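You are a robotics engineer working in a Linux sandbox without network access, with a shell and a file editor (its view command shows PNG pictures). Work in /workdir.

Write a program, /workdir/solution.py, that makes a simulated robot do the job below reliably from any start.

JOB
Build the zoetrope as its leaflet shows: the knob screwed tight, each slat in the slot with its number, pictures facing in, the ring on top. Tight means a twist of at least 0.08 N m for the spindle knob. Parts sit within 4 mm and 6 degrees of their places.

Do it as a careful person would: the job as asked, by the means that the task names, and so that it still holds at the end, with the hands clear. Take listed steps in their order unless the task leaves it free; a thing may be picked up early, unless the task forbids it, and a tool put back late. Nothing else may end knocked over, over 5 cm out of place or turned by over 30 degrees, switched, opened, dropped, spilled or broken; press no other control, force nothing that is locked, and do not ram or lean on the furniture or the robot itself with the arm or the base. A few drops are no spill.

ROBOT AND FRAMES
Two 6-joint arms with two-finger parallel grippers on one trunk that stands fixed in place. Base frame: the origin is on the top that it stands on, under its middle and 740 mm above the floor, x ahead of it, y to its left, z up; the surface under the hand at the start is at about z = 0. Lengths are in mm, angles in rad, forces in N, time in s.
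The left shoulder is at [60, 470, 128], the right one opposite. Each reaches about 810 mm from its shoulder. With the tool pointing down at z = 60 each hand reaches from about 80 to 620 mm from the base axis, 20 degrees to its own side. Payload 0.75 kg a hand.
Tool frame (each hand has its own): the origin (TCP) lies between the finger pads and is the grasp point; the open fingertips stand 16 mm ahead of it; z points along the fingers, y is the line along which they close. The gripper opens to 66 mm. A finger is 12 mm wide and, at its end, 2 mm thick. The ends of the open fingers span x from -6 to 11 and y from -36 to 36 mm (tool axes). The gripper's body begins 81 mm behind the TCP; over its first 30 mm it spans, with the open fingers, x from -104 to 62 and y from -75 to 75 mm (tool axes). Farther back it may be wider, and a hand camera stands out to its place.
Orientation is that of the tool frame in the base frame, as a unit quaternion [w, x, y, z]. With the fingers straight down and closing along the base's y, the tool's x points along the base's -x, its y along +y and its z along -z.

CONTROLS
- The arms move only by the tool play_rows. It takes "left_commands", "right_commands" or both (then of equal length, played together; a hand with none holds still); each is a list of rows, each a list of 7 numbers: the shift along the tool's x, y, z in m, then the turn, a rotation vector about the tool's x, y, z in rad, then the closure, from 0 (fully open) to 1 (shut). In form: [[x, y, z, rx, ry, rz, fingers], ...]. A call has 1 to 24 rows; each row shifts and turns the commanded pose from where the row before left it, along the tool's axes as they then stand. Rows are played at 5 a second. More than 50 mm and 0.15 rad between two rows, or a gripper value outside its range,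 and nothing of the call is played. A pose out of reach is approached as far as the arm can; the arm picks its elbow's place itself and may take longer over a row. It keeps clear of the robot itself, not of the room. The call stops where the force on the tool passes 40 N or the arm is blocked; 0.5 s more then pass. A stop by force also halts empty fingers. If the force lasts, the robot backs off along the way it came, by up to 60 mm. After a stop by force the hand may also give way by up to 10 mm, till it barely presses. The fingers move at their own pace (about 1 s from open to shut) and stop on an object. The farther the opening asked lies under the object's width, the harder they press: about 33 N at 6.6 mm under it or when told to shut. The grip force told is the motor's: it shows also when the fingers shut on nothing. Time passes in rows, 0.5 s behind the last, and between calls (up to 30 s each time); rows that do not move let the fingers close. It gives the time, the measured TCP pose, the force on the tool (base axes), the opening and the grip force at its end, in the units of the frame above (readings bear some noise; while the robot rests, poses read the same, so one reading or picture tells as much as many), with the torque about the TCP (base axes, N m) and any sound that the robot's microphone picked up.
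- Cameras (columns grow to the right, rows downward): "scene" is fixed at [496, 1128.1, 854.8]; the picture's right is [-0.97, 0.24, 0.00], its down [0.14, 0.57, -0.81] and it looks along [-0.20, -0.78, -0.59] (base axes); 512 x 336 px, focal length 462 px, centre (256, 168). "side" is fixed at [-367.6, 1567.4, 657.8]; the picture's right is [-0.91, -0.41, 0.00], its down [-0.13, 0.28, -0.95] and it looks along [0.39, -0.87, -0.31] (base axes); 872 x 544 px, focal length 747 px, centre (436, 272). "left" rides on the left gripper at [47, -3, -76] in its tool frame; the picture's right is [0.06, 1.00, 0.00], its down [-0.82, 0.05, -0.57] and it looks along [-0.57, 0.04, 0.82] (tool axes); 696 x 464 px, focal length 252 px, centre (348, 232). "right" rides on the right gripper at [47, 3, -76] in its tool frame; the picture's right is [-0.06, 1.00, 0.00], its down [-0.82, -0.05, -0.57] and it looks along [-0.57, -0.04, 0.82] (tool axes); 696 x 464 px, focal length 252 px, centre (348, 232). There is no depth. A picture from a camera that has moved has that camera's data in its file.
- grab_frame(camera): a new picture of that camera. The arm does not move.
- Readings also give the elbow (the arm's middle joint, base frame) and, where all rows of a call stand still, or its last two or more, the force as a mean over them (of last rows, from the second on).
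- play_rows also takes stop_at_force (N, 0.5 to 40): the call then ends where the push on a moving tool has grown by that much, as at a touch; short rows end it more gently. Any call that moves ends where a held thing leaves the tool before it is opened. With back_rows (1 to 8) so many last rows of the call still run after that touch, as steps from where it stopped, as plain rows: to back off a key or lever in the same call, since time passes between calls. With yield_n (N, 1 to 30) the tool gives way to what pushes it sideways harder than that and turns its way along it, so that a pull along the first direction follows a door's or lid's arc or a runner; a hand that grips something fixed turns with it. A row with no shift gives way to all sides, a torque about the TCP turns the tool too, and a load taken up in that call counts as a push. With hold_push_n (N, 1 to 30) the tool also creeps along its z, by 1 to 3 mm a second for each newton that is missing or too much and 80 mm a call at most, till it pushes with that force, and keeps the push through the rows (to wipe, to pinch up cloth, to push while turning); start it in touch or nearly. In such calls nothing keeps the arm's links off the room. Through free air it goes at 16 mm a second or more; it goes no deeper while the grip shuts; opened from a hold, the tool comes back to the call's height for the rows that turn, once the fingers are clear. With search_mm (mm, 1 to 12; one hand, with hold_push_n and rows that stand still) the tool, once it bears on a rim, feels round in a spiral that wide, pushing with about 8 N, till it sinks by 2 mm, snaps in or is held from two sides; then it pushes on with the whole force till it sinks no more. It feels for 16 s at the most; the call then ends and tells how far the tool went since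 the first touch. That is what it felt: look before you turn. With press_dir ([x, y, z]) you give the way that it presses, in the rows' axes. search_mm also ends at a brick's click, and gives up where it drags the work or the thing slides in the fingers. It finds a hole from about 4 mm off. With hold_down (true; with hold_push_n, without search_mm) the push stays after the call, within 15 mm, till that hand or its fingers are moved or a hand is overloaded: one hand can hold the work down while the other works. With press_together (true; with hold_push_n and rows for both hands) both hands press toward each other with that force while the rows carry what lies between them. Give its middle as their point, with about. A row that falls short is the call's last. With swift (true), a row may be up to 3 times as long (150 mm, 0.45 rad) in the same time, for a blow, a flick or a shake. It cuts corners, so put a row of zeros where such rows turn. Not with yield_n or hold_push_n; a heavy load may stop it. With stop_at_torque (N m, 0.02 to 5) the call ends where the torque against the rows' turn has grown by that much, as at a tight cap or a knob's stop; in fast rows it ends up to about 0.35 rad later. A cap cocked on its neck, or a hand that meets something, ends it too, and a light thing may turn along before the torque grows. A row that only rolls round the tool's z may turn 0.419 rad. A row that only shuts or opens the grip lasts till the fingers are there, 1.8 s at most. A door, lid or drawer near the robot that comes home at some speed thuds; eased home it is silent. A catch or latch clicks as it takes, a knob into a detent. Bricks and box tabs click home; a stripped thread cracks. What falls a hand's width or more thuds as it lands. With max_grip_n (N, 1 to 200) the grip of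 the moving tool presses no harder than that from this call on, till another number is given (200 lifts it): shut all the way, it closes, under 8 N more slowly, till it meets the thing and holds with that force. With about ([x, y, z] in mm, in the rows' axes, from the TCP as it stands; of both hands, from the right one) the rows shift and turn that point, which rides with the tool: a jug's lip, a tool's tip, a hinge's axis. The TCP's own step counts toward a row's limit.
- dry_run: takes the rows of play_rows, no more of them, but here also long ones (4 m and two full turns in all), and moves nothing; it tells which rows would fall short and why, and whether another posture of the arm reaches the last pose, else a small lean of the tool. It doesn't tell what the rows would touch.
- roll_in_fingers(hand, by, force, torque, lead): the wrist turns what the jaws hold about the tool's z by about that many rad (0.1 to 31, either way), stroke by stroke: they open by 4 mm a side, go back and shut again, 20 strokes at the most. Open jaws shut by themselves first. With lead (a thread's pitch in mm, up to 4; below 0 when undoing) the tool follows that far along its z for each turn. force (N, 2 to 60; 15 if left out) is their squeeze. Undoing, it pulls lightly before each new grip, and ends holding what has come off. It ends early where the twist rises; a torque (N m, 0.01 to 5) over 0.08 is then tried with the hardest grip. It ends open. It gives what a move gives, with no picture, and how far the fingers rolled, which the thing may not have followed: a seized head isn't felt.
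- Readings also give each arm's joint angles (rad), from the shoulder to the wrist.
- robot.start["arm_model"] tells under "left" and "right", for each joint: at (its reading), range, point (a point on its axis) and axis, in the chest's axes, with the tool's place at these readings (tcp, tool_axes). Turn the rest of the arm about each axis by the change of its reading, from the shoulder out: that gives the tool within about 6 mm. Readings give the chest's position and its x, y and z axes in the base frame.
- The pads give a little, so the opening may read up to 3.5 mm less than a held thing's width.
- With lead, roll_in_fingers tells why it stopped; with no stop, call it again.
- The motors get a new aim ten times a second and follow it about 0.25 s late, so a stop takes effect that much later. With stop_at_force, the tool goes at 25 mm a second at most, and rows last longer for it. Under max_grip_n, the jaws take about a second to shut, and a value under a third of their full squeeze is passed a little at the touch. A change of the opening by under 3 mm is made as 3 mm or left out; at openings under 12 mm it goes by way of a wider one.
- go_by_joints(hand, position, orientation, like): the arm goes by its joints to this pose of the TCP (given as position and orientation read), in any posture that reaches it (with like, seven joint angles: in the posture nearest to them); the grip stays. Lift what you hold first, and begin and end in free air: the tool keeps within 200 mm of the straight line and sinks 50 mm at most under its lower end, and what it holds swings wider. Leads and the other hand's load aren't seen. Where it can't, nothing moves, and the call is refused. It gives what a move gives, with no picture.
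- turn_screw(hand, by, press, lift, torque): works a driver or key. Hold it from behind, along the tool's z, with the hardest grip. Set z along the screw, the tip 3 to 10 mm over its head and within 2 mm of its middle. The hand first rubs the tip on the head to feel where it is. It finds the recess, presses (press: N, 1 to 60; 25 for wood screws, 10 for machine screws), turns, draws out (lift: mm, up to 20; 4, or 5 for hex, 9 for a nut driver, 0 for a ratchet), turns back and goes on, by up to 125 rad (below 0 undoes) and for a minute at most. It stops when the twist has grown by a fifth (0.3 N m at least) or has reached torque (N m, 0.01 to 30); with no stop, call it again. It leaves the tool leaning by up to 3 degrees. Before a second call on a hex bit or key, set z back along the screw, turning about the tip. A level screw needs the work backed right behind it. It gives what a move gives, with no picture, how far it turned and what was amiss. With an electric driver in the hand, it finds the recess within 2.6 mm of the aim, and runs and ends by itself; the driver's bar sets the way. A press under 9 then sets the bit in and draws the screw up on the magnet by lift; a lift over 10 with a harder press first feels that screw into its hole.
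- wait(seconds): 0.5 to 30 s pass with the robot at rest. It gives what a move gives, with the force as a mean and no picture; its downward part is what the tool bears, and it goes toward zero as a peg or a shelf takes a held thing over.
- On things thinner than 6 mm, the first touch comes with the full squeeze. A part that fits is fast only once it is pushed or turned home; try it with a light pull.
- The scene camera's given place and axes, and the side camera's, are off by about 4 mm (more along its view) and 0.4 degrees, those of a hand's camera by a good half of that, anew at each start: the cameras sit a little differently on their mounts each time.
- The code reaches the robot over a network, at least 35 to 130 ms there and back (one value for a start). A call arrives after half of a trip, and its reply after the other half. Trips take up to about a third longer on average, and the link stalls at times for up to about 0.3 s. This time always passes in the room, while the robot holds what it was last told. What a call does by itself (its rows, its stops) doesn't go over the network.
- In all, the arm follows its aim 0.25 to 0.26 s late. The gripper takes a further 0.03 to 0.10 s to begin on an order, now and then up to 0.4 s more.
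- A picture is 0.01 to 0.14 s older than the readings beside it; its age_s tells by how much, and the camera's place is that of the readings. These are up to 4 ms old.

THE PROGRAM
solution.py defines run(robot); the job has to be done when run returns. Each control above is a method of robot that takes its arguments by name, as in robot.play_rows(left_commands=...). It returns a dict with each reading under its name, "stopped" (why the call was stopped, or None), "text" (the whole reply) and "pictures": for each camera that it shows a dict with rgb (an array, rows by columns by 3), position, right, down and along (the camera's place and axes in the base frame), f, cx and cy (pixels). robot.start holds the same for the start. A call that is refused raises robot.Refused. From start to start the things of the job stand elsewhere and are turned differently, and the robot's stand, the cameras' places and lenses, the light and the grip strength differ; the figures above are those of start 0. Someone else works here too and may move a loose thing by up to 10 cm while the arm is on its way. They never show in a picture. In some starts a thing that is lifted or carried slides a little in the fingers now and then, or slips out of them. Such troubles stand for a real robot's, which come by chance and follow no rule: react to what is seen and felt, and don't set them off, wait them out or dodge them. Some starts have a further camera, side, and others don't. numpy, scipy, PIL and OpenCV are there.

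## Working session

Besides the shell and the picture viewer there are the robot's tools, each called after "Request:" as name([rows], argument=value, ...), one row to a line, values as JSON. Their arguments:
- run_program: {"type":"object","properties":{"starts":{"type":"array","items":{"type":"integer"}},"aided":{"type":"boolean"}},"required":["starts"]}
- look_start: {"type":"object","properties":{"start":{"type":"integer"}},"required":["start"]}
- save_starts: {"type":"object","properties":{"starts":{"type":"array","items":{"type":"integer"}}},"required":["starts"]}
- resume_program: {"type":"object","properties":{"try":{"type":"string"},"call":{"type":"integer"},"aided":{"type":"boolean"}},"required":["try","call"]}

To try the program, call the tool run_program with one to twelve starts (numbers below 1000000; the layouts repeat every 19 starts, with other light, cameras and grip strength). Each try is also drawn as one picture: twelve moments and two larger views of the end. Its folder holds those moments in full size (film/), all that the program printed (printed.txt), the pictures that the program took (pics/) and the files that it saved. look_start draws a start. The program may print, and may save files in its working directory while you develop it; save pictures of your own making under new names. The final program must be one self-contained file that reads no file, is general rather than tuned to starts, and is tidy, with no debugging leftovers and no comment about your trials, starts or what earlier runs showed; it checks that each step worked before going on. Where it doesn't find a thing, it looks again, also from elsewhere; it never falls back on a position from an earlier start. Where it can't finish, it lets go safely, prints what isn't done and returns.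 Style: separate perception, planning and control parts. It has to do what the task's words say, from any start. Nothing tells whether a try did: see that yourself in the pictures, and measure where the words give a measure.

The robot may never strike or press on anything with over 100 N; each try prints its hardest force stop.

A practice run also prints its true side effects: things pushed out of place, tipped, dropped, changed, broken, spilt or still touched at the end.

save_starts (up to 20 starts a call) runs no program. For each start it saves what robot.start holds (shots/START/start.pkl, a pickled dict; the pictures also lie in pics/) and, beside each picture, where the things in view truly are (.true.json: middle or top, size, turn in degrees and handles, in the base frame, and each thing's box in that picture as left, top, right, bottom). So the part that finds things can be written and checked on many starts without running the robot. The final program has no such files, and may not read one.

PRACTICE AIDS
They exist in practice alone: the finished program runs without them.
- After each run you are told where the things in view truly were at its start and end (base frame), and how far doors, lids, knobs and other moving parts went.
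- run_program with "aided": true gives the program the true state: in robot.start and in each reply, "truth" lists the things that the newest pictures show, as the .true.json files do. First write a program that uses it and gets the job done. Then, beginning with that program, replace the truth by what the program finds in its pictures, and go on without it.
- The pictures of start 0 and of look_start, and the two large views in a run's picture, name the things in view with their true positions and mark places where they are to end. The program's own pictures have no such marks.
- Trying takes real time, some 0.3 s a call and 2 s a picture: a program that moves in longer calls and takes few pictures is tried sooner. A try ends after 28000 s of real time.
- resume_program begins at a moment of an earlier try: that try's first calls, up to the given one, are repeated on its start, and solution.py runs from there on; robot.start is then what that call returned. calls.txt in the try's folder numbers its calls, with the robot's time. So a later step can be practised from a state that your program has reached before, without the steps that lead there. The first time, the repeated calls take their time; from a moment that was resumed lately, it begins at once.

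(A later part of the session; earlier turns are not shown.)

```bash
cd /workdir && sed -n 1,366p runs/042_start143/out.txt | cut -c1-220 | grep -v "refit\|descend\|settle" | sed -n 1,260p
```

```text
   1     0  fit_fingers v -> fit(1.00,64) [ 0.7  0.2 -0.3]
   2     0  fit_fingers v -> fit(1.00,64) [ 0.6  1.1 -2.3]
   2     0  survey 
  15    18   sight v3 disc -> False fit(1.00,64) d[ 0.1  0.  -0.1  0.6  1.1 -2.3]
  15    18   dial v4 180.0
  15    18   sight v4 disc -> True fit(0.99,493) d[-2.4  1.7 -0.7  1.7 -1.1 -2.5] m0 est [259.2 292.2  21.3] ^2.5>-170 true [271.0, 302.0, 22.0] ^0>101.0
  15    18   sight v5 disc -> True fit(0.97,380) d[-0.3 -1.6 -0.1  9.1 -3.9  7.9] m2 est [270.5 305.8  21.7] ^0.3>-169 true [271.0, 302.0, 22.0] ^0>101.0
  15    18   sight v6 disc -> False fit(0.00,0) d[0. 0. 0. 0. 0. 0.]
  15    18   sight v7 disc -> False fit(0.00,0) d[0. 0. 0. 0. 0. 0.]
  15    18   sight v8 disc -> False fit(0.00,0) d[0. 0. 0. 0. 0. 0.]
  15    18   sight v3 foot -> True fit(0.92,130) d[-0.3  0.2  0.3 -1.9  0.2  0.5] m2 est [360.6  38.   47.5] ^0.0>-0 true [356.0, 34.0, 47.0] ^0>-95.0
  15    18   sight v4 foot -> True fit(0.93,150) d[ 0.1  0.1 -0.2 -1.7 -0.7 -0.9] m2 est [360.1  37.3  47.5] ^0.0>-0 true [356.0, 34.0, 47.0] ^0>-95.0
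  15    18   sight v5 foot -> True fit(0.94,72) d[ 0.   0.  -0.1 -0.9 -0.1 -0.5] m1 est [360.2  36.7  47.5] ^0.0>0 true [356.0, 34.0, 47.0] ^0>-95.0
  15    18   sight v6 foot -> False fit(0.00,0) d[0. 0. 0. 0. 0. 0.]
  15    18   sight v7 foot -> True fit(0.91,106) d[ 0.1 -0.  -0.3 -0.4  2.1 -0.8] m2 est [361.4  38.1  47.5] ^0.0>-0 true [356.0, 34.0, 47.0] ^0>-95.0
  15    18   sight v8 foot -> True fit(0.96,118) d[-0.1  0.   0.1  1.8 -0.1  1.2] m1 est [362.3  38.9  47.5] ^0.0>-0 true [356.0, 34.0, 47.0] ^0>-95.0
  15    18   study L disc
  17    22    sight v9 disc -> True fit(1.00,452) d[ 0.1  0.  -0.1 -0.7  0.   0.5] m2 est [270.9 306.2  22.3] ^0.1>-169 true [271.0, 302.0, 22.0] ^0>101.0
  19    25    sight v10 disc -> True fit(0.99,411) d[-0.1  0.   0.   0.1 -0.5  0.4] m1 est [270.3 305.7  22.3] ^0.1>-169 true [271.0, 302.0, 22.0] ^0>101.0
  21    28    sight v11 disc -> True fit(1.00,433) d[ 0.1 -0.1  0.   0.4  0.   0.1] m1 est [270.3 305.6  22.3] ^0.1>-169 true [271.0, 302.0, 22.0] ^0>101.0
  21    28   study L foot
  23    31    sight v12 foot -> True fit(0.83,133) d[ 0.   0.  -0.1 -1.   0.6 -0. ] m3 est [360.6  38.4  47.5] ^0.0>-0 true [356.0, 34.0, 47.0] ^0>-95.0
  25    33    sight v13 foot -> True fit(0.81,117) d[ 0.   0.   0.  -0.5  0.5 -0.3] m3 est [360.5  38.4  47.5] ^0.0>-0 true [356.0, 34.0, 47.0] ^0>-95.0
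  27    36    sight v14 foot -> True fit(0.83,123) d[-0.  -0.   0.   0.2  0.4  0.2] m2 est [360.7  38.6  47.5] ^0.0>-0 true [356.0, 34.0, 47.0] ^0>-95.0
  40    53   sight v15 disc -> False fit(0.30,149) d[ 0.5  3.2 -1.7 -1.7  5.8 -7.7]
  40    53   sight v16 disc -> False fit(0.32,70) d[ 0.1  0.9 -1.   0.8 -1.1 -0.1]
  40    53   sight v17 disc -> False fit(0.00,0) d[0. 0. 0. 0. 0. 0.]
  40    53   sight v18 disc -> False fit(0.00,0) d[0. 0. 0. 0. 0. 0.]
  40    53   sight v19 disc -> False fit(0.40,21) d[ 0.   0.7 -0.9 -0.9 -0.2  1.3]
  40    53   sight v20 disc -> False fit(0.00,0) d[0. 0. 0. 0. 0. 0.]
  40    53   sight v15 foot -> True fit(0.96,125) d[ -1.3   0.3  -2.1   5.7 -23.4  -6.5] m2 est [358.7  36.7  47.5] ^0.0>-0 true [356.0, 34.0, 47.0] ^0>-95.0
  40    53   sight v16 foot -> True fit(0.92,149) d[-0.2  0.1  0.3 -2.1 -0.2 -1.3] m1 est [360.   37.9  47.5] ^0.0>-0 true [356.0, 34.0, 47.0] ^0>-95.0
  40    53   sight v17 foot -> True fit(0.96,105) d[-0.3 -0.   0.2 -2.  -0.5 -3.9] m3 est [360.8  38.7  47.5] ^0.0>-0 true [356.0, 34.0, 47.0] ^0>-95.0
  40    53   sight v18 foot -> False fit(0.00,0) d[0. 0. 0. 0. 0. 0.]
  40    53   sight v19 foot -> True fit(0.99,133) d[-0.   0.1  0.  -0.7 -0.4 -0.1] m1 est [360.8  38.6  47.5] ^0.0>-0 true [356.0, 34.0, 47.0] ^0>-95.0
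  40    53   sight v20 foot -> True fit(0.97,101) d[ 0.1 -0.  -0.1  1.7  0.6  1.7] m2 est [360.7  38.5  47.5] ^0.0>-0 true [356.0, 34.0, 47.0] ^0>-95.0
  40    53   study R foot
  42    58    sight v21 foot -> True fit(0.91,147) d[ 0.  -0.1  0.  -0.8  0.   0.9] m2 est [360.6  38.4  47.5] ^0.0>-0 true [356.0, 34.0, 47.0] ^0>-95.0
  44    59    sight v22 foot -> True fit(0.91,126) d[ 0.1  0.1  0.1 -0.7  0.2 -0.1] m2 est [360.6  38.5  47.5] ^0.0>-0 true [356.0, 34.0, 47.0] ^0>-95.0
  46    62    sight v23 foot -> True fit(0.81,118) d[-0.1 -0.  -0.  -0.4 -0.5 -0.2] m3 est [360.4  38.3  47.5] ^0.0>-0 true [356.0, 34.0, 47.0] ^0>-95.0
  46    62   candidates  -> ([ 256.5 -181.     9. ])
  46    62   candidates  -> ([270. 153.   0.],[259.5 172.5   0. ],[259.5 133.5   0. ],[ 564.  -469.5    0. ],[285.  136.5   0. ])
  46    62   candidates  -> ([316.5 187.5   9. ],[ 211.5 -180.     0. ],[612. 462.   0.],[ 222.  -199.5    0. ],[622.5 331.5   0. ])
  46    62   candidates  -> ([ 454.5 -286.5    9. ],[ 439.5 -303.     9. ],[ 465. -306.    9.],[ 474. -276.    9.],[ 447.  -265.5    9. ])
  46    62   cloths_in  -> ([682.  396.8   0. ],[ 502.6 -531.4    0. ])
  46    62  read_racks 
  56    84  read_racks  -> None [(1, [491.0, -223.0]), (2, [510.0, 374.0]), (3, [508.0, -385.0]), (4, [513.0, 211.0]), (5, [509.0, 482.0]), (6, [485.0, -169.0]), (7, [512.0, 319.0]), (8, [502.0, -331.0]), (9, [510.0, 428
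  56    84  find ring
  58    86   candidates  -> ([ 260. -184.    9.])
  58    86   likeliest v28 ring -> (1.00,[ 254.9 -183.8   10.7]^0.3>0)
  58    86   recognise ring [ 256.5 -181.     9. ] -> v28 est [ 255.  -183.8   18.7] ^0.3>0 
  58    86  find bearing
  61    91   candidates  -> ([270. 153.   0.],[ 493.5 -406.5    9. ],[253.5 168.    0. ],[492. 237.   9.],[286.5 138.    0. ])
  61    91   likeliest v29 bearing -> (0.90,[269.8 152.3   0.2]^0.4>0)
  61    91   recognise bearing [270. 153.   0.] -> v29 est [269.8 152.3   6.2] ^0.4>0 true [268.0, 149.0, 6.0] ^0>-151.0
  61    91  find spacer
  63    93   candidates  -> ([316.5 187.5   9. ],[615.  325.5   0. ],[376.5 -52.5   0. ],[369.  -31.5   0. ],[252.  178.5   0. ])
  63    93   likeliest v30 spacer -> (0.95,[316.6 186.5   9.1]^0.4>-0)
  63    93   recognise spacer [316.5 187.5   9. ] -> v30 est [316.6 186.5  15.1] ^0.4>-0 true [314.0, 183.0, 15.0] ^0>-47.0
  63    93  find knob
  66    98   candidates  -> ([ 457.5 -288.     9. ],[ 439.5 -301.5    9. ],[ 438.  -277.5    9. ])
  66    98   likeliest v31 knob -> (0.90,[ 457.4 -288.     8.8]^0.6>-0)
  66    98   recognise knob [ 454.5 -286.5    9. ] -> v31 est [ 457.5 -288.    16.8] ^0.6>-0 
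  66    98  KEPT bearing
  66    98  slip_on bearing
  66    98   bring_foot_near 
  66    98    way_to_better_site  -> ([235.   0.   0.])
  66    98    way_to_better_site  -> ([235.   0.   0.])
  66    98    choose_grip foot -> (L,[ 1.8 -3.  70. ]^180.0>120,29.74) tool [362.2  35.3  70. ]^0.0>-60
  70   106    sight v32 foot -> True fit(0.82,119) d[-0.   0.   0.   0.1  0.2 -0.3] m3 est [360.3  38.5  47.5] ^0.0>-0 true [356.0, 34.0, 47.0] ^0>-95.0
  74   110    close_on L -> True gap 7.6 off [ 0.   0.2  0.1 -0.  -0.3 -0.7]
  74   110    way_to_better_site  -> ([235.   0.   0.])
  86   128    study L foot
  89   132     sight v33 foot -> True fit(0.76,122) d[-0.1  0.   0.   0.2 -0.2  0.2] m1 est [235.3   0.3  47.5] ^0.0>-0 true [231.0, -3.0, 47.0] ^0>-86.0
  91   134     sight v34 foot -> True fit(0.83,117) d[-0.1 -0.  -0.  -0.4 -0.2  0.2] m3 est [235.    0.2  47.5] ^0.0>-0 true [231.0, -3.0, 47.0] ^0>-86.0
  91   134   pick bearing
  91   134    choose_grip bearing -> (L,[ 0.9 -3.4 17.5]^180.0>105,48.00) tool [270.7 149.   17.7]^0.4>-75
  99   143    close_on L -> True gap 23.2 off [ 0.3 -0.1  0.3 -0.5  0.   0.2]
 100   146    STOPPED stopped in row 7 (left hand): the held thing left the tool; the commanded pose is now the measured one
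 100   146    TROUBLE pick the bearing slipped out of the hand
 100   146  EXC Trouble('the bearing slipped out of the hand') [('mount', 2915), ('mount', 2725), ('slip_on', 2433), ('pick_upright', 2338), ('pick', 2298), ('check_grip', 2242)]
 101   147  slip_on bearing
 101   147   bring_foot_near 
 101   147    way_to_better_site  -> ()
 101   147   pick bearing
 101   147    find bearing
 104   150     candidates  -> ([268.5 156.    0. ],[252. 171.   0.],[ 495.  -409.5    9. ],[493.5 235.5   9. ],[285. 141.   0.])
 104   150     likeliest v36 bearing -> (0.89,[268.3 155.1   0.3]^0.4>-0)
 104   150     recognise bearing [270.4 148.8   0. ] -> v36 est [268.3 155.1   6.3] ^0.4>-0 true [266.0, 152.0, 6.0] ^0>-143.0
 104   150    choose_grip bearing -> (L,[ 0.  -3.5 17.5]^180.0>90,48.00) tool [268.2 151.7  17.8]^0.4>-90
 111   159    close_on L -> True gap 24.6 off [ 0.3  0.3 -0.5 -3.5  0.1 -0.1]
 115   164   check_load L -> v38 fit(0.83,52) d[ 1.6  0.5  0.   0.2 -0.8 -0.8] slid [ 0.1  1.7 -0.  -0.9 -0.   0.8]est [234.1  -1.8 112.9] ^1.8>15 true [230.0, -4.0, 113.0] ^1>-128.0
 115   164   confirm_base L v38
 115   164    sight v38 foot -> True fit(0.86,101) d[ 0.  -0.   0.   0.2  0.  -0.1] m1 est [235.1   0.3  47.5] ^0.0>-0 true [231.0, -3.0, 47.0] ^0>-86.0
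 119   168   lower 15.8 went 7.7 [ 1.4 -0.  93.1] gap 24.6
 120   170   lower 10.0 went 1.5 [ 0.4  0.  91.6] gap 24.6
 121   192   feel_round L 3 -> None [ 2.6  2.3 35. ]
 125   197  check_seat bearing
 126   197   sight v39 foot -> True fit(0.97,113) d[ 0.  -0.1  0.   2.9  1.1  0.1] m22 est [236.7   1.1  47.5] ^0.0>-0 true [234.0, -2.0, 47.0] ^0>-86.0
 126   197   fit_at_seat v39 bearing -> fit(0.81,44) fit(0.81,44) d[-0.2  0.2 -0.   1.4  0.4  0.5] est [238.1   1.5  42.5] ^0.3>-0 true [234.0, -2.0, 42.0] ^0>-143.0
 126   197  KEPT disc
 126   197  slip_on disc
 126   197   bring_foot_near 
 126   197    way_to_better_site  -> ()
 126   197   pick disc
 126   197    choose_grip disc -> (L,[-0.9  3.4 28. ]^180.0>-75,45.70) tool [272.8 303.3  37.2]^0.1>-64
 129   201    sight v40 disc -> True fit(0.96,308) d[ 0.  -0.  -0.   0.2 -0.  -0.3] m1 est [271.1 306.6  22.1] ^0.1>-169 true [271.0, 302.0, 22.0] ^0>101.0
 134   207    close_on L -> True gap 21.9 off [-0.2 -0.2 -0.2  0.1 -0.8  0.2]
 138   212   check_load L -> v41 fit(0.71,166) d[-0.2 -0.1 -1.2  0.3 -0.4  0.1] slid [ 0.  -0.2  1.2 -0.5 -0.1 -0.1]est [238.4   0.  119.8] ^0.2>-151 true [235.0, -3.0, 119.0] ^0>113.0
 138   212   confirm_base L None
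 140   217    sight v42 foot -> True fit(0.99,115) d[ 0.1 -0.  -0.3  0.8  2.1  0.5] m6 est [234.4   2.4  47.5] ^0.0>-0 true [234.0, -2.0, 47.0] ^0>-86.0
 147   223   lower 15.8 went 6.9 [ 0.3  0.8 94. ] gap 21.9
 150   225   check_load L -> v43 fit(0.70,161) d[-0.2 -0.1 -1.6  0.3 -0.4  0.1] slid [ 0.  -0.2  1.6 -0.5 -0.1 -0.1]est [234.2   0.6 122.1] ^0.5>-150 true [233.0, -3.0, 121.0] ^0>114.0
 150   225   confirm_base L None
 152   227    sight v44 foot -> True fit(0.98,118) d[ 0.3 -0.1 -0.   0.   1.1  0.8] m2 est [234.5   2.5  47.5] ^0.0>-0 true [234.0, -2.0, 47.0] ^0>-86.0
 161   235   lower 17.0 went 11.4 [ 0.3  0.4 90.6] gap 21.9
 162   236   lower 10.0 went 1.0 [ 0.4  0.2 89.7] gap 21.9
 166   243  study L disc
 170   251   sight v45 disc -> True fit(1.00,422) d[-0.2 -0.2 -4.8  1.2 -0.5  0.5] m3 est [234.8   2.4  61.3] ^0.3>-155 true [234.0, -2.0, 61.0] ^0>115.0
 172   254   sight v46 disc -> True fit(1.00,369) d[ 0.   0.  -0.  -0.2 -0.2  0.2] m1 est [234.8   2.3  61.4] ^0.2>-155 true [234.0, -2.0, 61.0] ^0>115.0
 172   254  study R disc
 175   260   sight v47 disc -> True fit(1.00,504) d[ 0.2  0.1  0.3 -0.2 -0.6  0.9] m7 est [235.4   2.   61.5] ^0.1>-155 true [234.0, -2.0, 61.0] ^0>115.0
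 177   262   sight v48 disc -> True fit(1.00,385) d[ 0.  -0.   0.1  0.4  0.   0.2] m2 est [235.4   2.   61.5] ^0.1>-155 true [234.0, -2.0, 61.0] ^0>115.0
 179   266   sight v49 disc -> True fit(1.00,367) d[ 0.   0.1 -0.  -0.4  0.   0.3] m2 est [235.4   2.   61.5] ^0.0>-155 true [234.0, -2.0, 61.0] ^0>115.0
 179   266  KEPT spacer
 179   266  slip_on spacer
 179   266   pick spacer
 179   266    choose_grip spacer -> (L,[ 2.5 -2.5 17.5]^180.0>135,41.00) tool [319.1 184.1  26.6]^0.4>-45
 187   278    close_on L -> True gap 17.8 off [ 0.5  0.5 -0.2 -0.6  1.5 -0.4]
 191   284   check_load L -> v51 fit(0.90,55) d[ 0.2  0.  -0.  -0.  -0.3  0. ] slid [-0.   0.2  0.  -0.3 -0.1 -0. ]est [235.8   1.2 111.8] ^0.5>-30 true [235.0, -2.0, 112.0] ^1>-77.0
 191   284   confirm_base L v51
 191   284    sight v51 disc -> True fit(1.00,266) d[-0.  -0.  -0.1 -0.  -0.   0.1] m1 est [235.4   2.   61.6] ^0.1>-155 true [234.0, -2.0, 61.0] ^0>115.0
 196   289   lower 16.0 went 10.5 [ 0.1  0.4 90.5] gap 17.8
 197   290   lower 10.0 went 4.0 [ 0.2  0.5 86.6] gap 17.8
 201   295  check_seat spacer
 202   295   sight v52 disc -> True fit(1.00,305) d[-0.  -0.  -0.  -0.2  0.2  0.1] m0 est [235.2   2.2  61.6] ^0.1>-155 true [234.0, -2.0, 61.0] ^0>115.0
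 202   295   fit_at_seat v52 spacer -> fit(1.00,61) fit(1.00,61) d[-0.2  0.1  0.   0.3  0.6  0.3] est [235.5   2.8  80.3] ^0.2>-0 true [234.0, -1.0, 80.0] ^0>-76.0
 202   295  KEPT knob
 202   295  start_knob 
 202   295   pick knob
 202   295    choose_grip knob -> (R,[ 0.  -0.  17.5]^180.0>180,48.20) tool [ 457.6 -288.    26.3]^0.6>-0
 212   309    close_on R -> True gap 25.1 off [-0.1 -0.1  0.1  0.2  1.6 -0.5]
 217   320   check_load R -> v54 fit(0.77,37) d[ 0.3 -0.5  0.  -0.1 -0.2  0.1] slid [ 0.   0.6 -0.  -0.1  0.1 -0.1]est [235.9   2.5 115.6] ^1.0>-144 
 217   320   confirm_base R v54
 217   320    sight v54 disc -> True fit(1.00,274) d[ 0.1 -0.   0.   0.3  0.5 -0.6] m7 est [235.2   2.2  61.5] ^0.1>-155 true [234.0, -2.0, 61.0] ^0>115.0
 221   324   lower 12.3 went 5.9 [ 0.6  0.1 94.5] gap 25.1
 222   328   roll R 5.08 0.30 -> True j5 2.54 z 110.2 mz 0.06
 224   330   lower -6.0 went -0.0 [ 0.2  0.2 93.2] gap 25.1
 225   331   lower 4.0 went 0.0 [ 0.1  0.3 93.2] gap 25.1
 227   333  tighten_knob 
 228   337   roll R -5.10 -> True j5 -2.55 z 108.4 mz -0.03
 229   337   sight v55 disc -> True fit(1.00,285) d[ 0.   0.  -0.  -0.1 -0.4  0.1] m0 est [235.1   1.9  61.5] ^0.1>-155 true [234.0, -2.0, 61.0] ^0>115.0
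 235   347   roll R 5.10 0.22 -> True j5 2.54 z 103.5 mz -0.01
 237   352   roll R -5.10 -> True j5 -2.55 z 103.6 mz -0.01
 238   352   sight v56 disc -> True fit(1.00,276) d[-0.   0.   0.1  0.1 -0.4  0.1] m0 est [235.2   1.6  61.6] ^0.1>-155 true [234.0, -2.0, 61.0] ^0>115.0
 241   360   roll R 5.10 0.22 -> True j5 2.54 z 102.2 mz 0.04
 243   364   roll R -5.10 -> True j5 -2.55 z 101.9 mz 0.01
 244   364   sight v57 disc -> True fit(1.00,267) d[ 0.  -0.  -0.   0.1  0.1  0.1] m0 est [235.4   1.6  61.6] ^0.1>-155 true [234.0, -2.0, 61.0] ^0>115.0
 251   375   roll R 5.10 0.22 -> True j5 2.54 z 103.3 mz 0.01
 253   380   roll R -5.10 -> True j5 -2.54 z 100.0 mz -0.03
 254   380   sight v58 disc -> True fit(1.00,265) d[ 0.   0.  -0.1 -0.2  0.   0. ] m0 est [235.2   1.7  61.6] ^0.1>-155 true [234.0, -2.0, 61.0] ^0>115.0
 260   390   roll R 5.09 0.22 -> True j5 2.54 z 104.2 mz 0.04
 262   395   roll R -5.10 -> True j5 -2.55 z 101.9 mz -0.01
 263   395   sight v59 disc -> True fit(1.00,263) d[-0.   0.  -0.1 -0.  -0.2  0.1] m0 est [235.2   1.4  61.7] ^0.1>-155 true [234.0, -3.0, 61.0] ^0>114.0
 267   404   roll R 5.09 0.22 -> True j5 2.54 z 103.5 mz 0.04
 269   409   roll R -5.10 -> True j5 -2.55 z 103.2 mz -0.01
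 270   409   sight v60 disc -> True fit(1.00,273) d[ 0.  -0.  -0.  -0.1 -0.1  0. ] m0 est [235.1   1.4  61.7] ^0.1>-155 true [234.0, -3.0, 61.0] ^0>114.0
 273   417   roll R 5.10 0.22 -> True j5 2.54 z 102.2 mz 0.00
 275   422   roll R -5.10 -> True j5 -2.55 z 102.0 mz 0.07
 276   422   sight v61 disc -> True fit(1.00,277) d[-0.   0.  -0.   0.1  0.1  0.1] m0 est [235.2   1.5  61.8] ^0.1>-155 true [234.0, -3.0, 61.0] ^0>114.0
 283   431   STOPPED stopped in row 12 (right hand): the torque grew by the amount asked; the commanded pose is now the measured one
 283   431   roll R 5.11 0.22 -> False j5 -0.26 z 104.4 mz -0.14
 284   432   roll R 0.04 -> True j5 -0.26 z 104.4 mz 0.10
 285   432   roll R 0.04 -> True j5 -0.24 z 104.4 mz 0.28
 288   436  check_seat knob
 289   436   sight v62 disc -> True fit(1.00,334) d[ 0.1  0.2 -0.4  0.2 -0.4 -0.1] m0 est [235.4   1.1  61.7] ^0.1>-156 true [234.0, -3.0, 61.0] ^0>114.0
 289   436   fit_at_seat v62 knob -> fit(0.84,54) fit(0.84,54) d[-1.2  0.4 -0.   0.2 -0.2  0.6] est [235.6   1.1  94.6] ^1.3>-0 
 289   436  KEPT 1
 289   436  insert_slat 1
 289   436   bring_slot_round 1
 289   436   pick 1
 289   436    choose_grip 1 -> (R,[ 0.  -3.5 84. ]^180.0>90,25.00) tool [ 491.5 -226.9   94.5]^0.2>-84
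 301   453    close_on R -> True gap 1.9 off [ 0.  -0.4 -0.3 -0.5  0.1  3.2]
 306   466   check_load R -> v64 fit(0.85,45) d[-0.   0.5 -0.8 -1.7 -1.  -0.2] slid [-0.   0.   0.   1.5  0.2  1.2]est [151.7   7.5 116.2] ^0.4>174 true [151.0, 4.0, 115.0] ^1>84.0
 306   466   confirm_base R v64
 306   466    sight v64 disc -> True fit(0.99,344) d[ 0.   0.1  0.  -0.5  0.2 -0.2] m3 est [235.1   1.1  61.7] ^0.1>-156 true [234.0, -3.0, 61.0] ^0>114.0
 315   474   lower 14.8 went 10.0 [-68.5   5.9  60.7] gap 1.9
 316   475   lower 13.4 went 7.2 [-68.6   4.7  53.6] gap 1.9
 318   478   swing_round R 0.62 -> None
 319   479   lower 4.0 went 0.9 [-58.5 -36.   52.9] gap 1.9
 322   484  check_seat 1
 323   484   sight v65 disc -> True fit(1.00,319) d[ 0.  -0.   1.4  0.2 -0.3  0.1] m0 est [235.3   0.8  61.7] ^0.1>-119 true [234.0, -3.0, 61.0] ^0>151.0
 323   484   fit_at_seat v65 1 -> fit(0.96,51) fit(0.96,51) d[ 0.5 -0.6 -0.4  0.3  0.3 -0.8] est [176.8 -34.5  95. ] ^0.7>-149 true [175.0, -38.0, 95.0] ^1>121.0
 323   484  KEPT 2
 323   484  insert_slat 2
 323   484   bring_slot_round 2
 323   484   pick 2
 323   484    choose_grip 2 -> (L,[ 0.   3.5 84. ]^180.0>-90,25.00) tool [510.3 377.4  93.6]^0.0>90
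 331   499    close_on L -> True gap 1.9 off [-0.2  0.3  0.2 -0.1  0.  -1.8]
 336   512   check_load L -> v67 fit(0.89,47) d[ 0.1  0.4  0.7 -1.5 -0.5 -0.3] slid [-0.2 -0.  -0.5  0.2  0.1  5.7]est [147.1  -0.5 112.1] ^0.7>-178 true [146.0, -3.0, 112.0] ^1>91.0
 336   512   confirm_base L v67
 336   512    sight v67 disc -> True fit(0.98,338) d[-0.   0.   0.  -0.1 -0.2 -0.2] m1 est [235.2   0.7  61.6] ^0.1>-119 true [234.0, -3.0, 61.0] ^0>151.0
 344   520   lower 14.6 went 11.0 [-68.2   0.1  59.4] gap 1.9
 345   521   lower 12.2 went 7.4 [-68.3   0.8  52.1] gap 1.9
 347   524   swing_round L 0.50 -> None
 348   525   lower 4.0 went 2.4 [-60.7 -30.8  53.1] gap 1.9
 351   529  check_seat 2
 352   529   sight v68 disc -> True fit(0.99,301) d[ 0.1 -0.1 -1.1  0.   1.  -0. ] m1 est [235.2   1.6  61.6] ^0.1>-92 true [234.0, -2.0, 61.0] ^0>177.0
 352   529   fit_at_seat v68 2 -> fit(0.94,50) fit(0.94,50) d[-0.4  1.4  0.6 -0.1 -0.  -2.7] est [175.6 -29.8  92.8] ^1.3>-152 true [174.0, -33.0, 95.0] ^1>118.0
 352   529  KEPT 3
 352   529  insert_slat 3
 352   529   bring_slot_round 3
 352   529   pick 3
 352   529    choose_grip 3 -> (R,[-0.  -3.5 84. ]^180.0>90,25.00) tool [ 508.2 -388.8   94.5]^0.2>-84
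 363   546    close_on R -> True gap 1.9 off [-0.2 -0.3 -0.   0.9  0.7 -0.1]
 368   558   check_load R -> v70 fit(1.00,53) d[-0.2  0.3 -0.7 -1.4  0.8 -0.3] slid [-0.   0.1  0.1 -0.1  0.1  2.8]est [150.9   5.7 114.1] ^0.3>177 true [150.0, 2.0, 113.0] ^0>87.0
 368   558   confirm_base R v70
 368   558    sight v70 disc -> True fit(0.97,277) d[-0.   0.2  0.1 -0.4  0.1  0. ] m1 est [235.    1.6  61.7] ^0.0>-92 true [234.0, -2.0, 61.0] ^0>177.0
 372   563   lower 13.5 went 11.9 [-68.5   1.7  57.4] gap 1.9
 373   564   lower 10.2 went 6.3 [-68.3   0.9  51.2] gap 1.9
 375   567   swing_round R 0.56 -> None
 376   568   lower 4.0 went 0.4 [-58.1 -34.1  50.9] gap 1.9
 379   572  check_seat 3
 380   572   sight v71 disc -> True fit(0.98,264) d[-0.  -0.   0.4  0.8 -0.5 -0. ] m1 est [235.7   1.1  61.7] ^0.0>-60 true [234.0, -2.0, 61.0] ^0>-151.0
 380   572   fit_at_seat v71 3 -> fit(0.98,62) fit(0.98,62) d[ 0.3  0.2 -0.3  0.3 -0.7  2. ] est [177.  -33.5  97.7] ^0.3>-151 true [175.0, -36.0, 95.0] ^0>119.0
 380   572  KEPT 4
 380   572  insert_slat 4
 380   572   bring_slot_round 4
 380   572   pick 4
 380   572    choose_grip 4 -> (L,[-0.   3.5 84. ]^180.0>-90,25.00) tool [513.3 214.7  93.5]^0.0>92
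 392   591    close_on L -> False gap 24.8 off [-0.3 -0.3  0.2 -1.1  0.3 48.8]
 392   591    find 4
 392   591     read_racks 
 403   608     read_racks  -> None [(4, [510.0, 211.0]), (5, [507.0, 482.0]), (6, [482.0, -169.0]), (7, [509.0, 319.0]), (8, [499.0, -329.0]), (9, [507.0, 428.0]), (10, [477.0, -115.0]), (11, [493.0, -276.0]), (12, [510.
 403   608    choose_grip 4 -> (L,[ 0.  -3.5 84. ]^180.0>90,25.00) tool [510.2 207.9  93.7]^0.1>-88
 416   624    close_on L -> True gap 1.9 off [ 0.7 -0.  -0.  -0.4  0.1  1.9]
 421   636   check_load L -> v78 fit(0.68,43) d[ 0.2 -0.1 -0.8  1.4 -0.1 -0.1] slid [-0.  -0.  -0.2 -0.9 -0.1  3.9]est [148.9   2.1 115.1] ^0.4>180 true [148.0, -1.0, 115.0] ^1>89.0
 421   636   confirm_base L v78
 421   636    sight v78 disc -> True fit(0.96,266) d[-0.   0.  -0.  -0.5 -0.3 -0.1] m1 est [235.6   1.   61.6] ^0.0>-60 true [234.0, -2.0, 61.0] ^0>-151.0
 425   641   lower 13.9 went 13.5 [-69.    1.1  56. ] gap 1.9
 426   642   lower 8.8 went 6.3 [-68.8   1.5  49.7] gap 1.9
 428   644   swing_round L 0.53 -> None
 429   644   lower 4.0 went 0.3 [-68.4  -3.8  50. ] gap 1.9
 432   648  check_seat 4
 433   648   sight v79 disc -> True fit(0.98,233) d[ 0.  -0.2  0.4  0.1  0.4 -0. ] m0 est [235.7   1.4  61.6] ^0.2>-56 true [234.0, -2.0, 61.0] ^0>-147.0
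 433   648   fit_at_seat v79 4 -> fit(0.77,41) fit(0.77,41) d[-0.2  0.5  1.7 -0.8  0.1 -0.5] est [167.1  -2.7  94.9] ^0.3>-175 true [166.0, -6.0, 94.0] ^0>93.0
 433   648  KEPT 5
 433   648  insert_slat 5
 433   648   bring_slot_round 5
 437   658    sight v80 disc -> True fit(0.99,184) d[ 0.1  0.2 -0.1 -0.1 -0.   0.2] m1 est [235.6   1.4  61.7] ^0.1>-56 true [234.0, -2.0, 61.0] ^0>-147.0
 442   664    close_on R -> True gap 14.0 off [ 0.3 -0.4  0.2 -0.6  1.3  0.3]
 443   666    swing_round R 0.46 -> None
 446   670    confirm_base L
 450   679     sight v81 disc -> True fit(0.99,347) d[-0.1 -0.1 -0.2  0.1 -0.4  0.3] m0 est [235.6   1.1  61.7] ^0.1>-31 true [234.0, -3.0, 61.0] ^0>-122.0
 450   679   pick 5
 450   679    choose_grip 5 -> (L,[ 0.   3.5 84. ]^180.0>-90,25.00) tool [506.9 485.2  93.8]^0.1>91
 458   692    close_on L -> True gap 1.9 off [-0.2  0.3  0.2  0.  -0.2 -1.6]
 463   706   check_load L -> v83 fit(0.90,57) d[-0.1 -0.2 -0.3  1.9 -0.8 -0. ] slid [-0.1  0.  -0.3 -0.6 -0.2  1.5]est [147.4   0.8 114.8] ^0.4>179 true [146.0, -2.0, 115.0] ^0>88.0
 463   706   confirm_base L v83
 463   706    sight v83 disc -> True fit(0.99,300) d[-0.1  0.2 -0.1 -0.6 -0.9 -0.5] m10 est [235.3   0.6  61.6] ^0.1>-31 true [234.0, -3.0, 61.0] ^0>-122.0
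```

```bash
cd /workdir && cat src/60_arm.py src/90_job.py; ls runs/042_start143 | head -50; cat dev/off.py
```

```text
# ======================================================================================
# Control: one arm
# ======================================================================================

class Arm:
    """Moves one hand through true poses, making up for its joints' friction and errors."""

    SLACK = np.array([3, 10, 7, 3, 3, 3]) / 1000    # a joint stops this far short of its aim,
    SAG = np.array([0, 8, 0, 0, 0, 0]) / 1000       # and gravity adds this
    JITTER = np.array([2, 2.5, 2.5, 2, 2, 2]) / 1000
    MOST_LEAD = 0.025       # a joint that falls shorter than this is held up by something
    SHOULDER, ROLL = np.eye(6)[[1, 5]]
    SUBSETS = [np.array(bits) for bits in itertools.product((False, True), repeat=6)]

    def __init__(self, robot, side, calibration):
        self.robot, self.side, self.calibration = robot, side, calibration
        self.chain = calibration.chains[side]
        self.closure, self.parked = 0.0, False
        self.load = self.origin = None          # what it holds, and where that stood
        self.in_hand = self.as_taken = None     # that thing's pose in the tool's frame, now and at first
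        self.camera_offsets, self.casts = [], []
        self.shunned = []       # joint angles at which, or on the way to which, it was stopped
        self.take(robot.start)
        self.aim = self.joints.copy()
        self.lead, self.resting = np.zeros(6), np.zeros(6, bool)    # both since the last longer move

    def take(self, reply):
        """Stores a reply's readings, with the joint angles refined by the tool's finer pose reading."""
        w, x, y, z = reply[self.side + "_orientation"]
        read = pose(reply[self.side + "_position"], Rotation.from_quat([x, y, z, w]).as_matrix())
        joints = np.array(reply[self.side + "_joint angles"])[Chain.USED]
        weights = np.repeat([1.0, 0.012], 3)
        slopes = np.r_[self.chain.jacobian(joints, read[:3, 3]) * weights[:, None], np.eye(6)]
        misfit = np.r_[twist_between(self.chain.forward(joints), read) * weights, np.zeros(6)]
        self.joints = joints + np.linalg.lstsq(slopes, misfit, rcond=None)[0]
        self.read = pose(read[:3, 3], self.chain.forward(self.joints)[:3, :3])
        self.gap = reply[self.side + "_finger_gap"]
        self.moment = np.array(reply[self.side + "_moment"])
        return reply

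    @property
    def tool(self):
        return self.calibration.true_tool(self.side, self.joints, self.read)

    @property
    def load_frame(self):
        return self.tool @ self.in_hand

    def joints_for(self, tool, margin=0.03):
        joints = self.calibration.joints_for(self.side, tool, margin)
        if joints is None:
            raise Trouble(f"the {self.side} hand cannot reach {np.round(tool[:3, 3])}")
        return joints

    def picture(self):
        return self.robot.grab_frame(camera=self.side)["pictures"][self.side]

    def look(self):
        """A new view from this hand, with the fingers masked."""
        picture = self.picture()
        axes = np.array([picture["right"], picture["down"], picture["along"]]).T
        read = pose(picture["position"], Rotation.from_matrix(axes).as_matrix()) @ inverse(CAMERA[self.side])
        self.camera_offsets.append(read[:3, 3] - self.read[:3, 3])
        view = View(picture, None)
        view.side, view.joints, view.gap = self.side, self.joints, self.gap
        view.read = shifted(read, -np.median(self.camera_offsets, axis=0))
        self.calibration.refresh(view)
        view = view.without(carry(view.tool, hull) for hull in finger_hulls(self.gap))
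        self.casts += [cast for cast in [table_cast(view)] if cast is not None]
        if self.casts:
            cast = np.median(self.casts, 0).astype(np.float32)
            view.rgb = np.minimum(view.rgb * cast, 255 * cast.min())    # what is overexposed stays colourless
        return view

    def play(self, aims, **options):
        """Commands these joint angles, one row each. False where the arm was stopped."""
        self.resting &= aims[-1] == self.aim
        for first in range(0, len(aims), 24):
            poses = [self.chain.forward(aim) for aim in [self.aim, *aims[first:first + 24]]]
            steps = [inverse(before) @ after for before, after in zip(poses, poses[1:])]
            rows = [[*map(float, np.r_[step[:3, 3] / 1000, turn_of(step[:3, :3])]), self.closure] for step in steps]
            if self.take(self.robot.play_rows(**{self.side + "_commands": rows}, **options))["stopped"]:
                self.aim = self.joints.copy()
                return False
            self.aim = np.array(aims[first:first + 24][-1])
        return True

    def paced(self, corners, speed):
        """Joint angles along a polyline, one for each row, easing in and out; speed is in mm a row."""
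        fine = [corners[0]]
        for before, after in zip(corners, corners[1:]):
            count = 1 + int(np.abs(after - before).max() / 0.1)
            fine += [before + (after - before) * (i + 1) / count for i in range(count)]
        poses = [self.chain.forward(joints) for joints in fine]
        twists = [twist_between(before, after) for before, after in zip(poses, poses[1:])]
        rows = np.r_[0, np.cumsum([max(length(t[3:]) / speed, length(t[:3]) / min(0.11, speed / 150), 1e-6)
                                   for t in twists])]
        ramp = [0.4, 0.7] if rows[-1] > 3 else []
        shares = np.cumsum(ramp + [1.0] * math.ceil(rows[-1] - 2 * sum(ramp)) + ramp[::-1])
        return np.array([np.interp(shares / shares[-1] * rows[-1], rows, joint) for joint in np.array(fine).T]).T

    def follow(self, corners, speed=35.0, free=True, **options):
        """Takes the joints through these readings; a move in free air also corrects the idea of the aim."""
        path = self.paced([self.joints, *corners], speed)
        way, aims = np.clip((self.aim + self.SAG - self.joints) / self.SLACK, -1, 1), []
        for before, after in zip([self.joints, *path], path):
            way = np.clip(way + (after - before) / 0.002, -1, 1)
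            aims.append(after + way * self.SLACK - self.SAG)
        done = self.play(aims, **options)
        if done and free:
            self.aim = self.aim + 0.8 * (self.joints - path[-1])
        self.lead = np.zeros(6)
        return done

    def glide(self, tool, speed=15.0, free=True, **options):
        """Moves the tool along a straight line."""
        start = self.tool
        twist = twist_between(start, tool)
        count = 1 + int(max(length(twist[3:]) / 15, length(twist[:3]) / 0.1))
        corners = [self.joints_for(twisted(start, twist * (i + 1) / count)) for i in range(count)]
        return self.follow(corners, speed, free, **options)

    def nudge(self, change, rows=1, free=True):
        """Moves some joints a little. The others get an aim in the middle of their slack, once, and keep it."""
        wanted, idle = self.joints + change, change == 0
        start = np.where(idle & self.resting, self.aim, self.joints + np.sign(change) * self.SLACK - self.SAG)
        done = self.play([start + change * (i + 1) / rows for i in range(rows)])
        if done and free:
            lead = np.clip(self.lead + np.where(idle, 1, 0.5) * (self.joints - wanted), -self.MOST_LEAD, self.MOST_LEAD)
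            self.aim, self.lead = self.aim + lead - self.lead, lead
        self.resting = idle & done
        return done

    def settle(self, tool, tolerance, point=(0, 0, 0), tries=8):
        """Corrects the pose with as few joints as will do. The tolerance is a twist at a point of the tool."""
        for attempt in range(tries + 1):
            now, wanted = self.tool @ pose(point), tool @ pose(point)
            error = twist_between(now, wanted) / tolerance
            if np.abs(error).max() < 1 or attempt == tries:
                return np.abs(error).max() < 1
            if length(wanted[:3, 3] - now[:3, 3]) > 15:
                self.glide(tool)
                continue
            slopes = self.chain.jacobian(self.joints, now[:3, 3]) / np.asarray(tolerance)[:, None]
            options = []
            for subset in self.SUBSETS[1:]:
                change = np.zeros(6)
                change[subset] = np.linalg.lstsq(np.r_[slopes[:, subset], np.eye(subset.sum()) / 0.05],
                                                 np.r_[error, np.zeros(subset.sum())], rcond=None)[0]
                jitter = ((slopes * self.JITTER)[:, subset] ** 2).sum()
                options.append((length(error - slopes @ change) ** 2 + 0.15 * jitter, change))
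            if not self.nudge(min(options, key=lambda option: option[0])[1]):
                return False

    def set_gap(self, gap):
        """Opens or shuts the fingers and waits for them."""
        closure = float(np.clip(1 - gap / FULL_GAP, 0, 1))
        if closure != self.closure:
            self.closure = closure
            self.play([self.aim] * 2)

    def relax(self):
        """Takes back whatever the command has beyond where the tool is."""
        self.follow([self.joints])

    def above(self, tool, depth):
        """The pose from which the shoulder alone lowers the tool to this one."""
        joints = self.joints_for(tool) - self.SHOULDER * depth / length((tool[:3, 3] - self.chain.shoulder)[:2])
        return self.calibration.true_tool(self.side, joints, self.chain.forward(joints))

    def lower(self, depth, rows=3, free=False):
        """Lowers the tool by the shoulder alone, which keeps its course and presses softly."""
        return self.nudge(self.SHOULDER * depth / length((self.tool[:3, 3] - self.chain.shoulder)[:2]), rows, free)

    def roll(self, angle, step=0.4, **options):
        """Turns the last joint's aim and leaves the others."""
        rows = math.ceil(abs(angle) / step)
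        return self.play([self.aim + self.ROLL * angle * (i + 1) / rows for i in range(rows)], **options)

    def drag(self, shift):
        """Slides a heavy thing over the table, taking some of its weight and leading it as far as it trails."""
        start, lead, count = self.tool, 10 * Z, 1 + int(length(shift) / 20)
        for share in np.minimum(np.arange(1, count + 3) / count, 1):
            goal = shifted(start, shift * share)
            if not self.play(self.paced([self.aim, self.joints_for(shifted(goal, lead)) - self.SAG], 6)):
                break
            lead = np.clip(lead + 0.6 * (goal - self.tool)[:3, 3] * (1, 1, 0), -25, 25)
        self.relax()

    def feel_round(self, width):
        """Presses lightly and feels in a spiral for a hole."""
        self.play([self.aim] * 3, hold_push_n=5, search_mm=width)
        self.aim = self.joints.copy()


class Mover:
    """Takes the hands across the table, one at a time."""

    def __init__(self, planner):
        self.planner, self.arms = planner, planner.arms

    def other(self, arm):
        return next(each for each in self.arms if each is not arm)

    def nearest(self, point):
        """The arms without a load, the one nearest to a point first."""
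        return sorted((arm for arm in self.arms if not arm.load), key=lambda arm: length(point - arm.chain.shoulder))

    def travel(self, arm, tool):
        other = self.other(arm)
        if not other.load:
            self.park(other)
        arm.parked = False
        if not arm.follow(self.planner.route(arm, arm.joints_for(tool))):
            arm.shunned.append(arm.joints_for(tool))
            raise Trouble(f"the {arm.side} hand was stopped on its way")

    def park(self, arm):
        if not arm.parked:
            sign = np.sign(arm.chain.shoulder[1])
            goal = arm.joints_for(pose((300, 340 * sign, 260), tool_axes(-0.5 * sign)))
            arm.parked = arm.follow(self.planner.route(arm, goal))


# ======================================================================================
# The job
# ======================================================================================

class Job:
    """The leaflet's steps in their order, each tried again after a mishap."""

    ORDER = ("bearing", "disc", "spacer", "knob", *NUMBERS, "ring")
    TRIES = 4

    def __init__(self, robot):
        start = robot.start
        chest = pose(start["chest position"], np.array(start["chest axes"]).T)
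        self.mishaps, self.done = (Trouble, robot.Refused, ValueError), []
        self.calibration = Calibration({side: Chain(start["arm_model"][side], chest) for side in SIDES})
        self.arms = [Arm(robot, side, self.calibration) for side in SIDES]
        self.scene = Scene(self.calibration)
        self.planner = Planner(self.scene, self.arms)
        self.mover = Mover(self.planner)
        self.lookout = Lookout(self.calibration, self.scene, self.planner, self.mover)
        self.fitter = Fitter(self.calibration, self.scene, self.planner, self.mover, self.lookout)

    def prepare(self):
        self.lookout.survey()
        self.lookout.read_racks()
        self.lookout.find("ring")
        for name in TUBES:
            with contextlib.suppress(Trouble):
                self.lookout.find(name)
        for place in self.scene.cloths:
            if self.under(place, 1.6 * CLOTH_RADIUS):
                home = self.lookout.cloth_near(place)
                if home is not None and self.under(home, CLOTH_RADIUS):
                    self.uncover(home)
        for name in TUBES:
            if name not in self.scene.places:
                raise Trouble(f"the {name} is nowhere to be seen")

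    def under(self, place, radius):
        """The small parts that lie this near a place, or are not found and so may."""
        return [name for name in TUBES
                if name not in self.scene.places or length(self.scene.frame(name)[:3, 3] - place) < radius]

    def uncover(self, home):
        """Takes a cloth off, stands the small parts that lay under or beside it in the open, and lays it back."""
        self.fitter.take_cloth_off(home)
        for name in self.under(home, 2 * CLOTH_RADIUS):
            self.scene.hints.setdefault(name, [home])
            with contextlib.suppress(Trouble):
                self.lookout.find(name)
                self.attempt(lambda: self.fitter.put_aside(self.fitter.pick(name)))
        try:
            self.fitter.put_cloth_back(home)
        except Trouble as trouble:
            print(f"Not done: {trouble}.")

    def mount(self, name):
        """Puts a part on, unless an earlier try got that far; then secures it and checks it."""
        if name not in self.scene.mounted:
            if name in NUMBERS:
                self.fitter.insert_slat(name)
            elif name == "knob":
                self.fitter.start_knob()
            elif name == "ring":
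                self.fitter.lay_ring()
            else:
                self.fitter.slip_on(name)
        if name == "knob":
            self.fitter.tighten_knob()
        elif name == "ring":
            self.fitter.centre_ring()
        if name == "disc":
            self.fitter.check_disc()
        else:
            self.fitter.check_seat(name)

    def attempt(self, step, *arguments):
        for tries_left in reversed(range(self.TRIES)):
            try:
                return step(*arguments)
            except self.mishaps:
                for arm in self.arms:
                    with contextlib.suppress(*self.mishaps):
                        self.fitter.get_clear(arm)
                if not tries_left:
                    raise

    def build(self):
        for arm in self.arms:
            self.attempt(self.lookout.calibrate_mount, arm)
        self.attempt(self.prepare)
        for name in self.ORDER:
            self.attempt(self.mount, name)
            self.done.append(name)

    def withdraw(self):
        """Puts down what is still held and takes both hands clear."""
        for step, arm in itertools.product((self.fitter.put_back, self.mover.park), self.arms):
            with contextlib.suppress(*self.mishaps):
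                self.attempt(step, arm)


def run(robot):
    job = Job(robot)
    try:
        job.build()
        print("The zoetrope is built.")
    except job.mishaps as trouble:
        undone = [title(name) for name in job.ORDER if name not in job.done]
        print(f"Stopped: {trouble}. Not done: {', '.join(undone)}.")
    finally:
        job.withdraw()
calls.txt
film
film.png
k_1.pkl
k_10.pkl
k_2.pkl
k_3.pkl
k_4.pkl
k_5.pkl
k_6.pkl
k_7.pkl
k_8.pkl
k_9.pkl
k_bearing.pkl
k_disc.pkl
k_end.pkl
k_knob.pkl
k_spacer.pkl
moves.txt
out.txt
pics
plays.pkl
printed.txt
shots.pkl
solution.py
v
exec(open('/workdir/dev/shot.py').read())
class Dummy: Refused = KeyError
def offline(path):
    K, START, st = pickle.load(open('/workdir/runs/' + path + '.pkl', 'rb')); R = Dummy(); R.start = START
    job = Job(R); job.calibration.__dict__.update(K['cal']); job.scene.__dict__.update(K['scene']); job.scene.landmarks = job.calibration.landmarks; job.lookout.__dict__.update(K['look'])
    for a, d in zip(job.arms, K['arms']): a.__dict__.update(d)
    return job
def put(arm, tool):
    arm.joints = arm.joints_for(tool); arm.read = arm.chain.forward(arm.joints)
```

```bash
cd /workdir && cat dev/plays.py; cat dev/hooks.py; cat dev/sum.sh
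```

```text
import sys, re, glob, pickle, numpy as np
exec(''.join(open(f).read() for f in sorted(glob.glob('/workdir/src/*.py'))))
np.set_printoptions(precision=1, suppress=True, linewidth=220)
def load(d):
    START = pickle.load(open(d + '/k_end.pkl', 'rb'))[1]
    chest = pose(START["chest position"], np.array(START["chest axes"]).T)
    ch = {s: Chain(START['arm_model'][s], chest) for s in SIDES}
    P = pickle.load(open(d + '/plays.pkl', 'rb')); cmd = {}
    for p in P:
        s = p['side']; c = ch[s]
        if s not in cmd: cmd[s] = c.forward(p['q0'])
        p['c0'] = c.solve(cmd[s])
        cmd[s] = cmd[s] @ inverse(c.forward(p['aim0'])) @ c.forward(p['aims'][-1])
        p['c'] = c.solve(cmd[s]); p['chain'] = c
        if not p['ok'] or p['opts'].get('hold_push_n'): cmd[s] = c.forward(p['q'])
    return P
mr = lambda v: 'None' if v is None else ' '.join('%5d' % round(x * 1000) for x in v)
if __name__ == '__main__':
    P = load('/workdir/runs/' + sys.argv[1]); lo, hi = int(sys.argv[3]), int(sys.argv[4])
    for p in P:
        if p['side'][0] == sys.argv[2] and lo <= p['call'] <= hi:
            print(p['call'], '%-7s %2d' % (p['by'], len(p['aims'])), 'dq', mr(p['q'] - p['q0']), '| cmd-q', mr(None if p['c'] is None else wrapped(p['c'] - p['q'])), '| aim-q', mr(p['aims'][-1] - p['q']), p['chain'].forward(p['q'])[:3, 3])
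for n in ('survey', 'study', 'find', 'confirm_base'): trace(Lookout, n, True)
trace(Lookout, 'read_racks', True, lambda r, s: sorted((k, v[:2, 3].round().tolist()) for k, v in s.scene.places.items() if k in NUMBERS))
trace(Lookout, 'sight', after=lambda r, s, v, n: f'{lastfit()} m{s.calibration.misfit:.0f} ' + both(n, s.scene.landmarks.get(n)) if r else lastfit())
trace(Lookout, 'candidates', nargs=0)
trace(Lookout, 'likeliest')
trace(Lookout, 'recognise', after=lambda r, s, n, *a: both(n, s.scene.frame(n)))
trace(Lookout, 'refit', after=lambda r, s, v, n: lastfit() + ' ' + both(n, s.scene.frame(n)))
trace(Lookout, 'check_load', after=lambda r, s, a, *o: lastfit() + ' slid ' + str(twist_between(a.as_taken, a.in_hand) * U6) + both(a.load, a.load_frame))
trace(Lookout, 'check_slat_face', after=lambda r, s, a: lastfit() + ' ' + both(a.load, a.load_frame))
trace(Lookout, 'fit_at_seat', after=lambda r, s, v, n: lastfit() + ' ' + both(n, ST['fit'].pose))
trace(None, 'choose_grip', after=lambda r, p, n: 'tool ' + brief(p.scene.frame(n) @ r.hold @ pose(axes=np.diag([-1, 1, -1]))))
trace(None, 'choose_centring')
for n in ('pick', 'put_down', 'put_aside', 'bring_foot_near', 'slip_on', 'check_seat', 'start_knob', 'tighten_knob', 'insert_slat', 'lay_ring', 'centre_ring', 'bring_slot_round'): trace(Fitter, n, True)
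trace(Fitter, 'close_on', nargs=2, after=lambda r, s, a, t, w: f'gap {a.gap} off {twist_between(t, a.tool) * U6}')
trace(Fitter, 'swing_round')
_settle = Arm.settle
def settle(self, tool, tol, point=(0, 0, 0), *a, **k):
    n = ST['calls']; r = _settle(self, tool, tol, point, *a, **k)
    if not r: say('settle failed', ST['calls'] - n, twist_between(tool @ pose(point), self.tool @ pose(point)) * U6)
    return r
Arm.settle = settle
_lower = Arm.lower
def lower(self, depth, *a, **k):
    z = self.tool[2, 3]; r = _lower(self, depth, *a, **k)
    if self.load: say('lower %.1f went %.1f' % (depth, z - self.tool[2, 3]), self.load_frame[:3, 3] - JOB.scene.axis, 'gap', self.gap)
    return r
Arm.lower = lower
trace(Arm, 'feel_round', after=lambda r, a, w: a.load_frame[:3, 3] - JOB.scene.axis)
trace(Arm, 'roll', after=lambda r, a, *x: 'j5 %.2f z %.1f mz %.2f' % (a.joints[5], a.tool[2, 3], a.moment[2]))
_attempt = Job.attempt
def attempt(self, step, *a):
    def traced(*a):
        try: return step(*a)
        except Exception as e:
            say('EXC', repr(e), [(f.name, f.lineno) for f in traceback.extract_tb(e.__traceback__) if f.name not in ('w', 'traced')]); raise
    return _attempt(self, traced, *a)
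Job.attempt = attempt
trace(Lookout, 'cloths_in', nargs=0)
trace(Lookout, 'cloth_near')
trace(None, 'choose_cloth_way', nargs=4)
for n in ('carry_cloth', 'take_cloth_off', 'put_cloth_back'): trace(Fitter, n, True, nargs=5)
trace(Fitter, 'lay_cloth', nargs=3)
trace(None, 'way_to_better_site')
_read_dial = read_dial
def read_dial(view, disc):
    a = _read_dial(view, disc)
    if a is None or abs(a) > 2.5 * DEG: say('dial', brief(view), a and round(a / DEG, 1))
    return a
trace(None, 'fit_fingers', after=lambda r, v: r.pose[:3, 3])
PLAYS = []
_play = Arm.play
def play(self, aims, **k):
    a0, q0, t0 = self.aim.copy(), self.joints.copy(), ST['t']; r = _play(self, aims, **k)
    PLAYS.append(dict(call=ST['calls'], side=self.side, aim0=a0, q0=q0, aims=np.array(aims), q=self.joints.copy(), ok=r, t0=t0, t=ST['t'], by=sys._getframe(1).f_code.co_name, load=self.load, opts=k))
    return r
Arm.play = play
_descend = Fitter.descend
def descend(arm, tool):
    n = ST['calls']; r = _descend(arm, tool)
    say('descend', r, 'calls', ST['calls'] - n, 'off', twist_between(tool, arm.tool) * U6)
    return r
Fitter.descend = staticmethod(descend)
#!/bin/bash
for d in /workdir/runs/$1_start*; do echo "== $(basename $d)"; grep -E "TROUBLE|CRASH|ValueError|Refused|END|STOPPED" $d/out.txt | grep -v "torque grew" | sed 's/(the readings are.*//; s/  */ /g' | cut -c1-${2:-190} | tail -${3:-7}; done
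```

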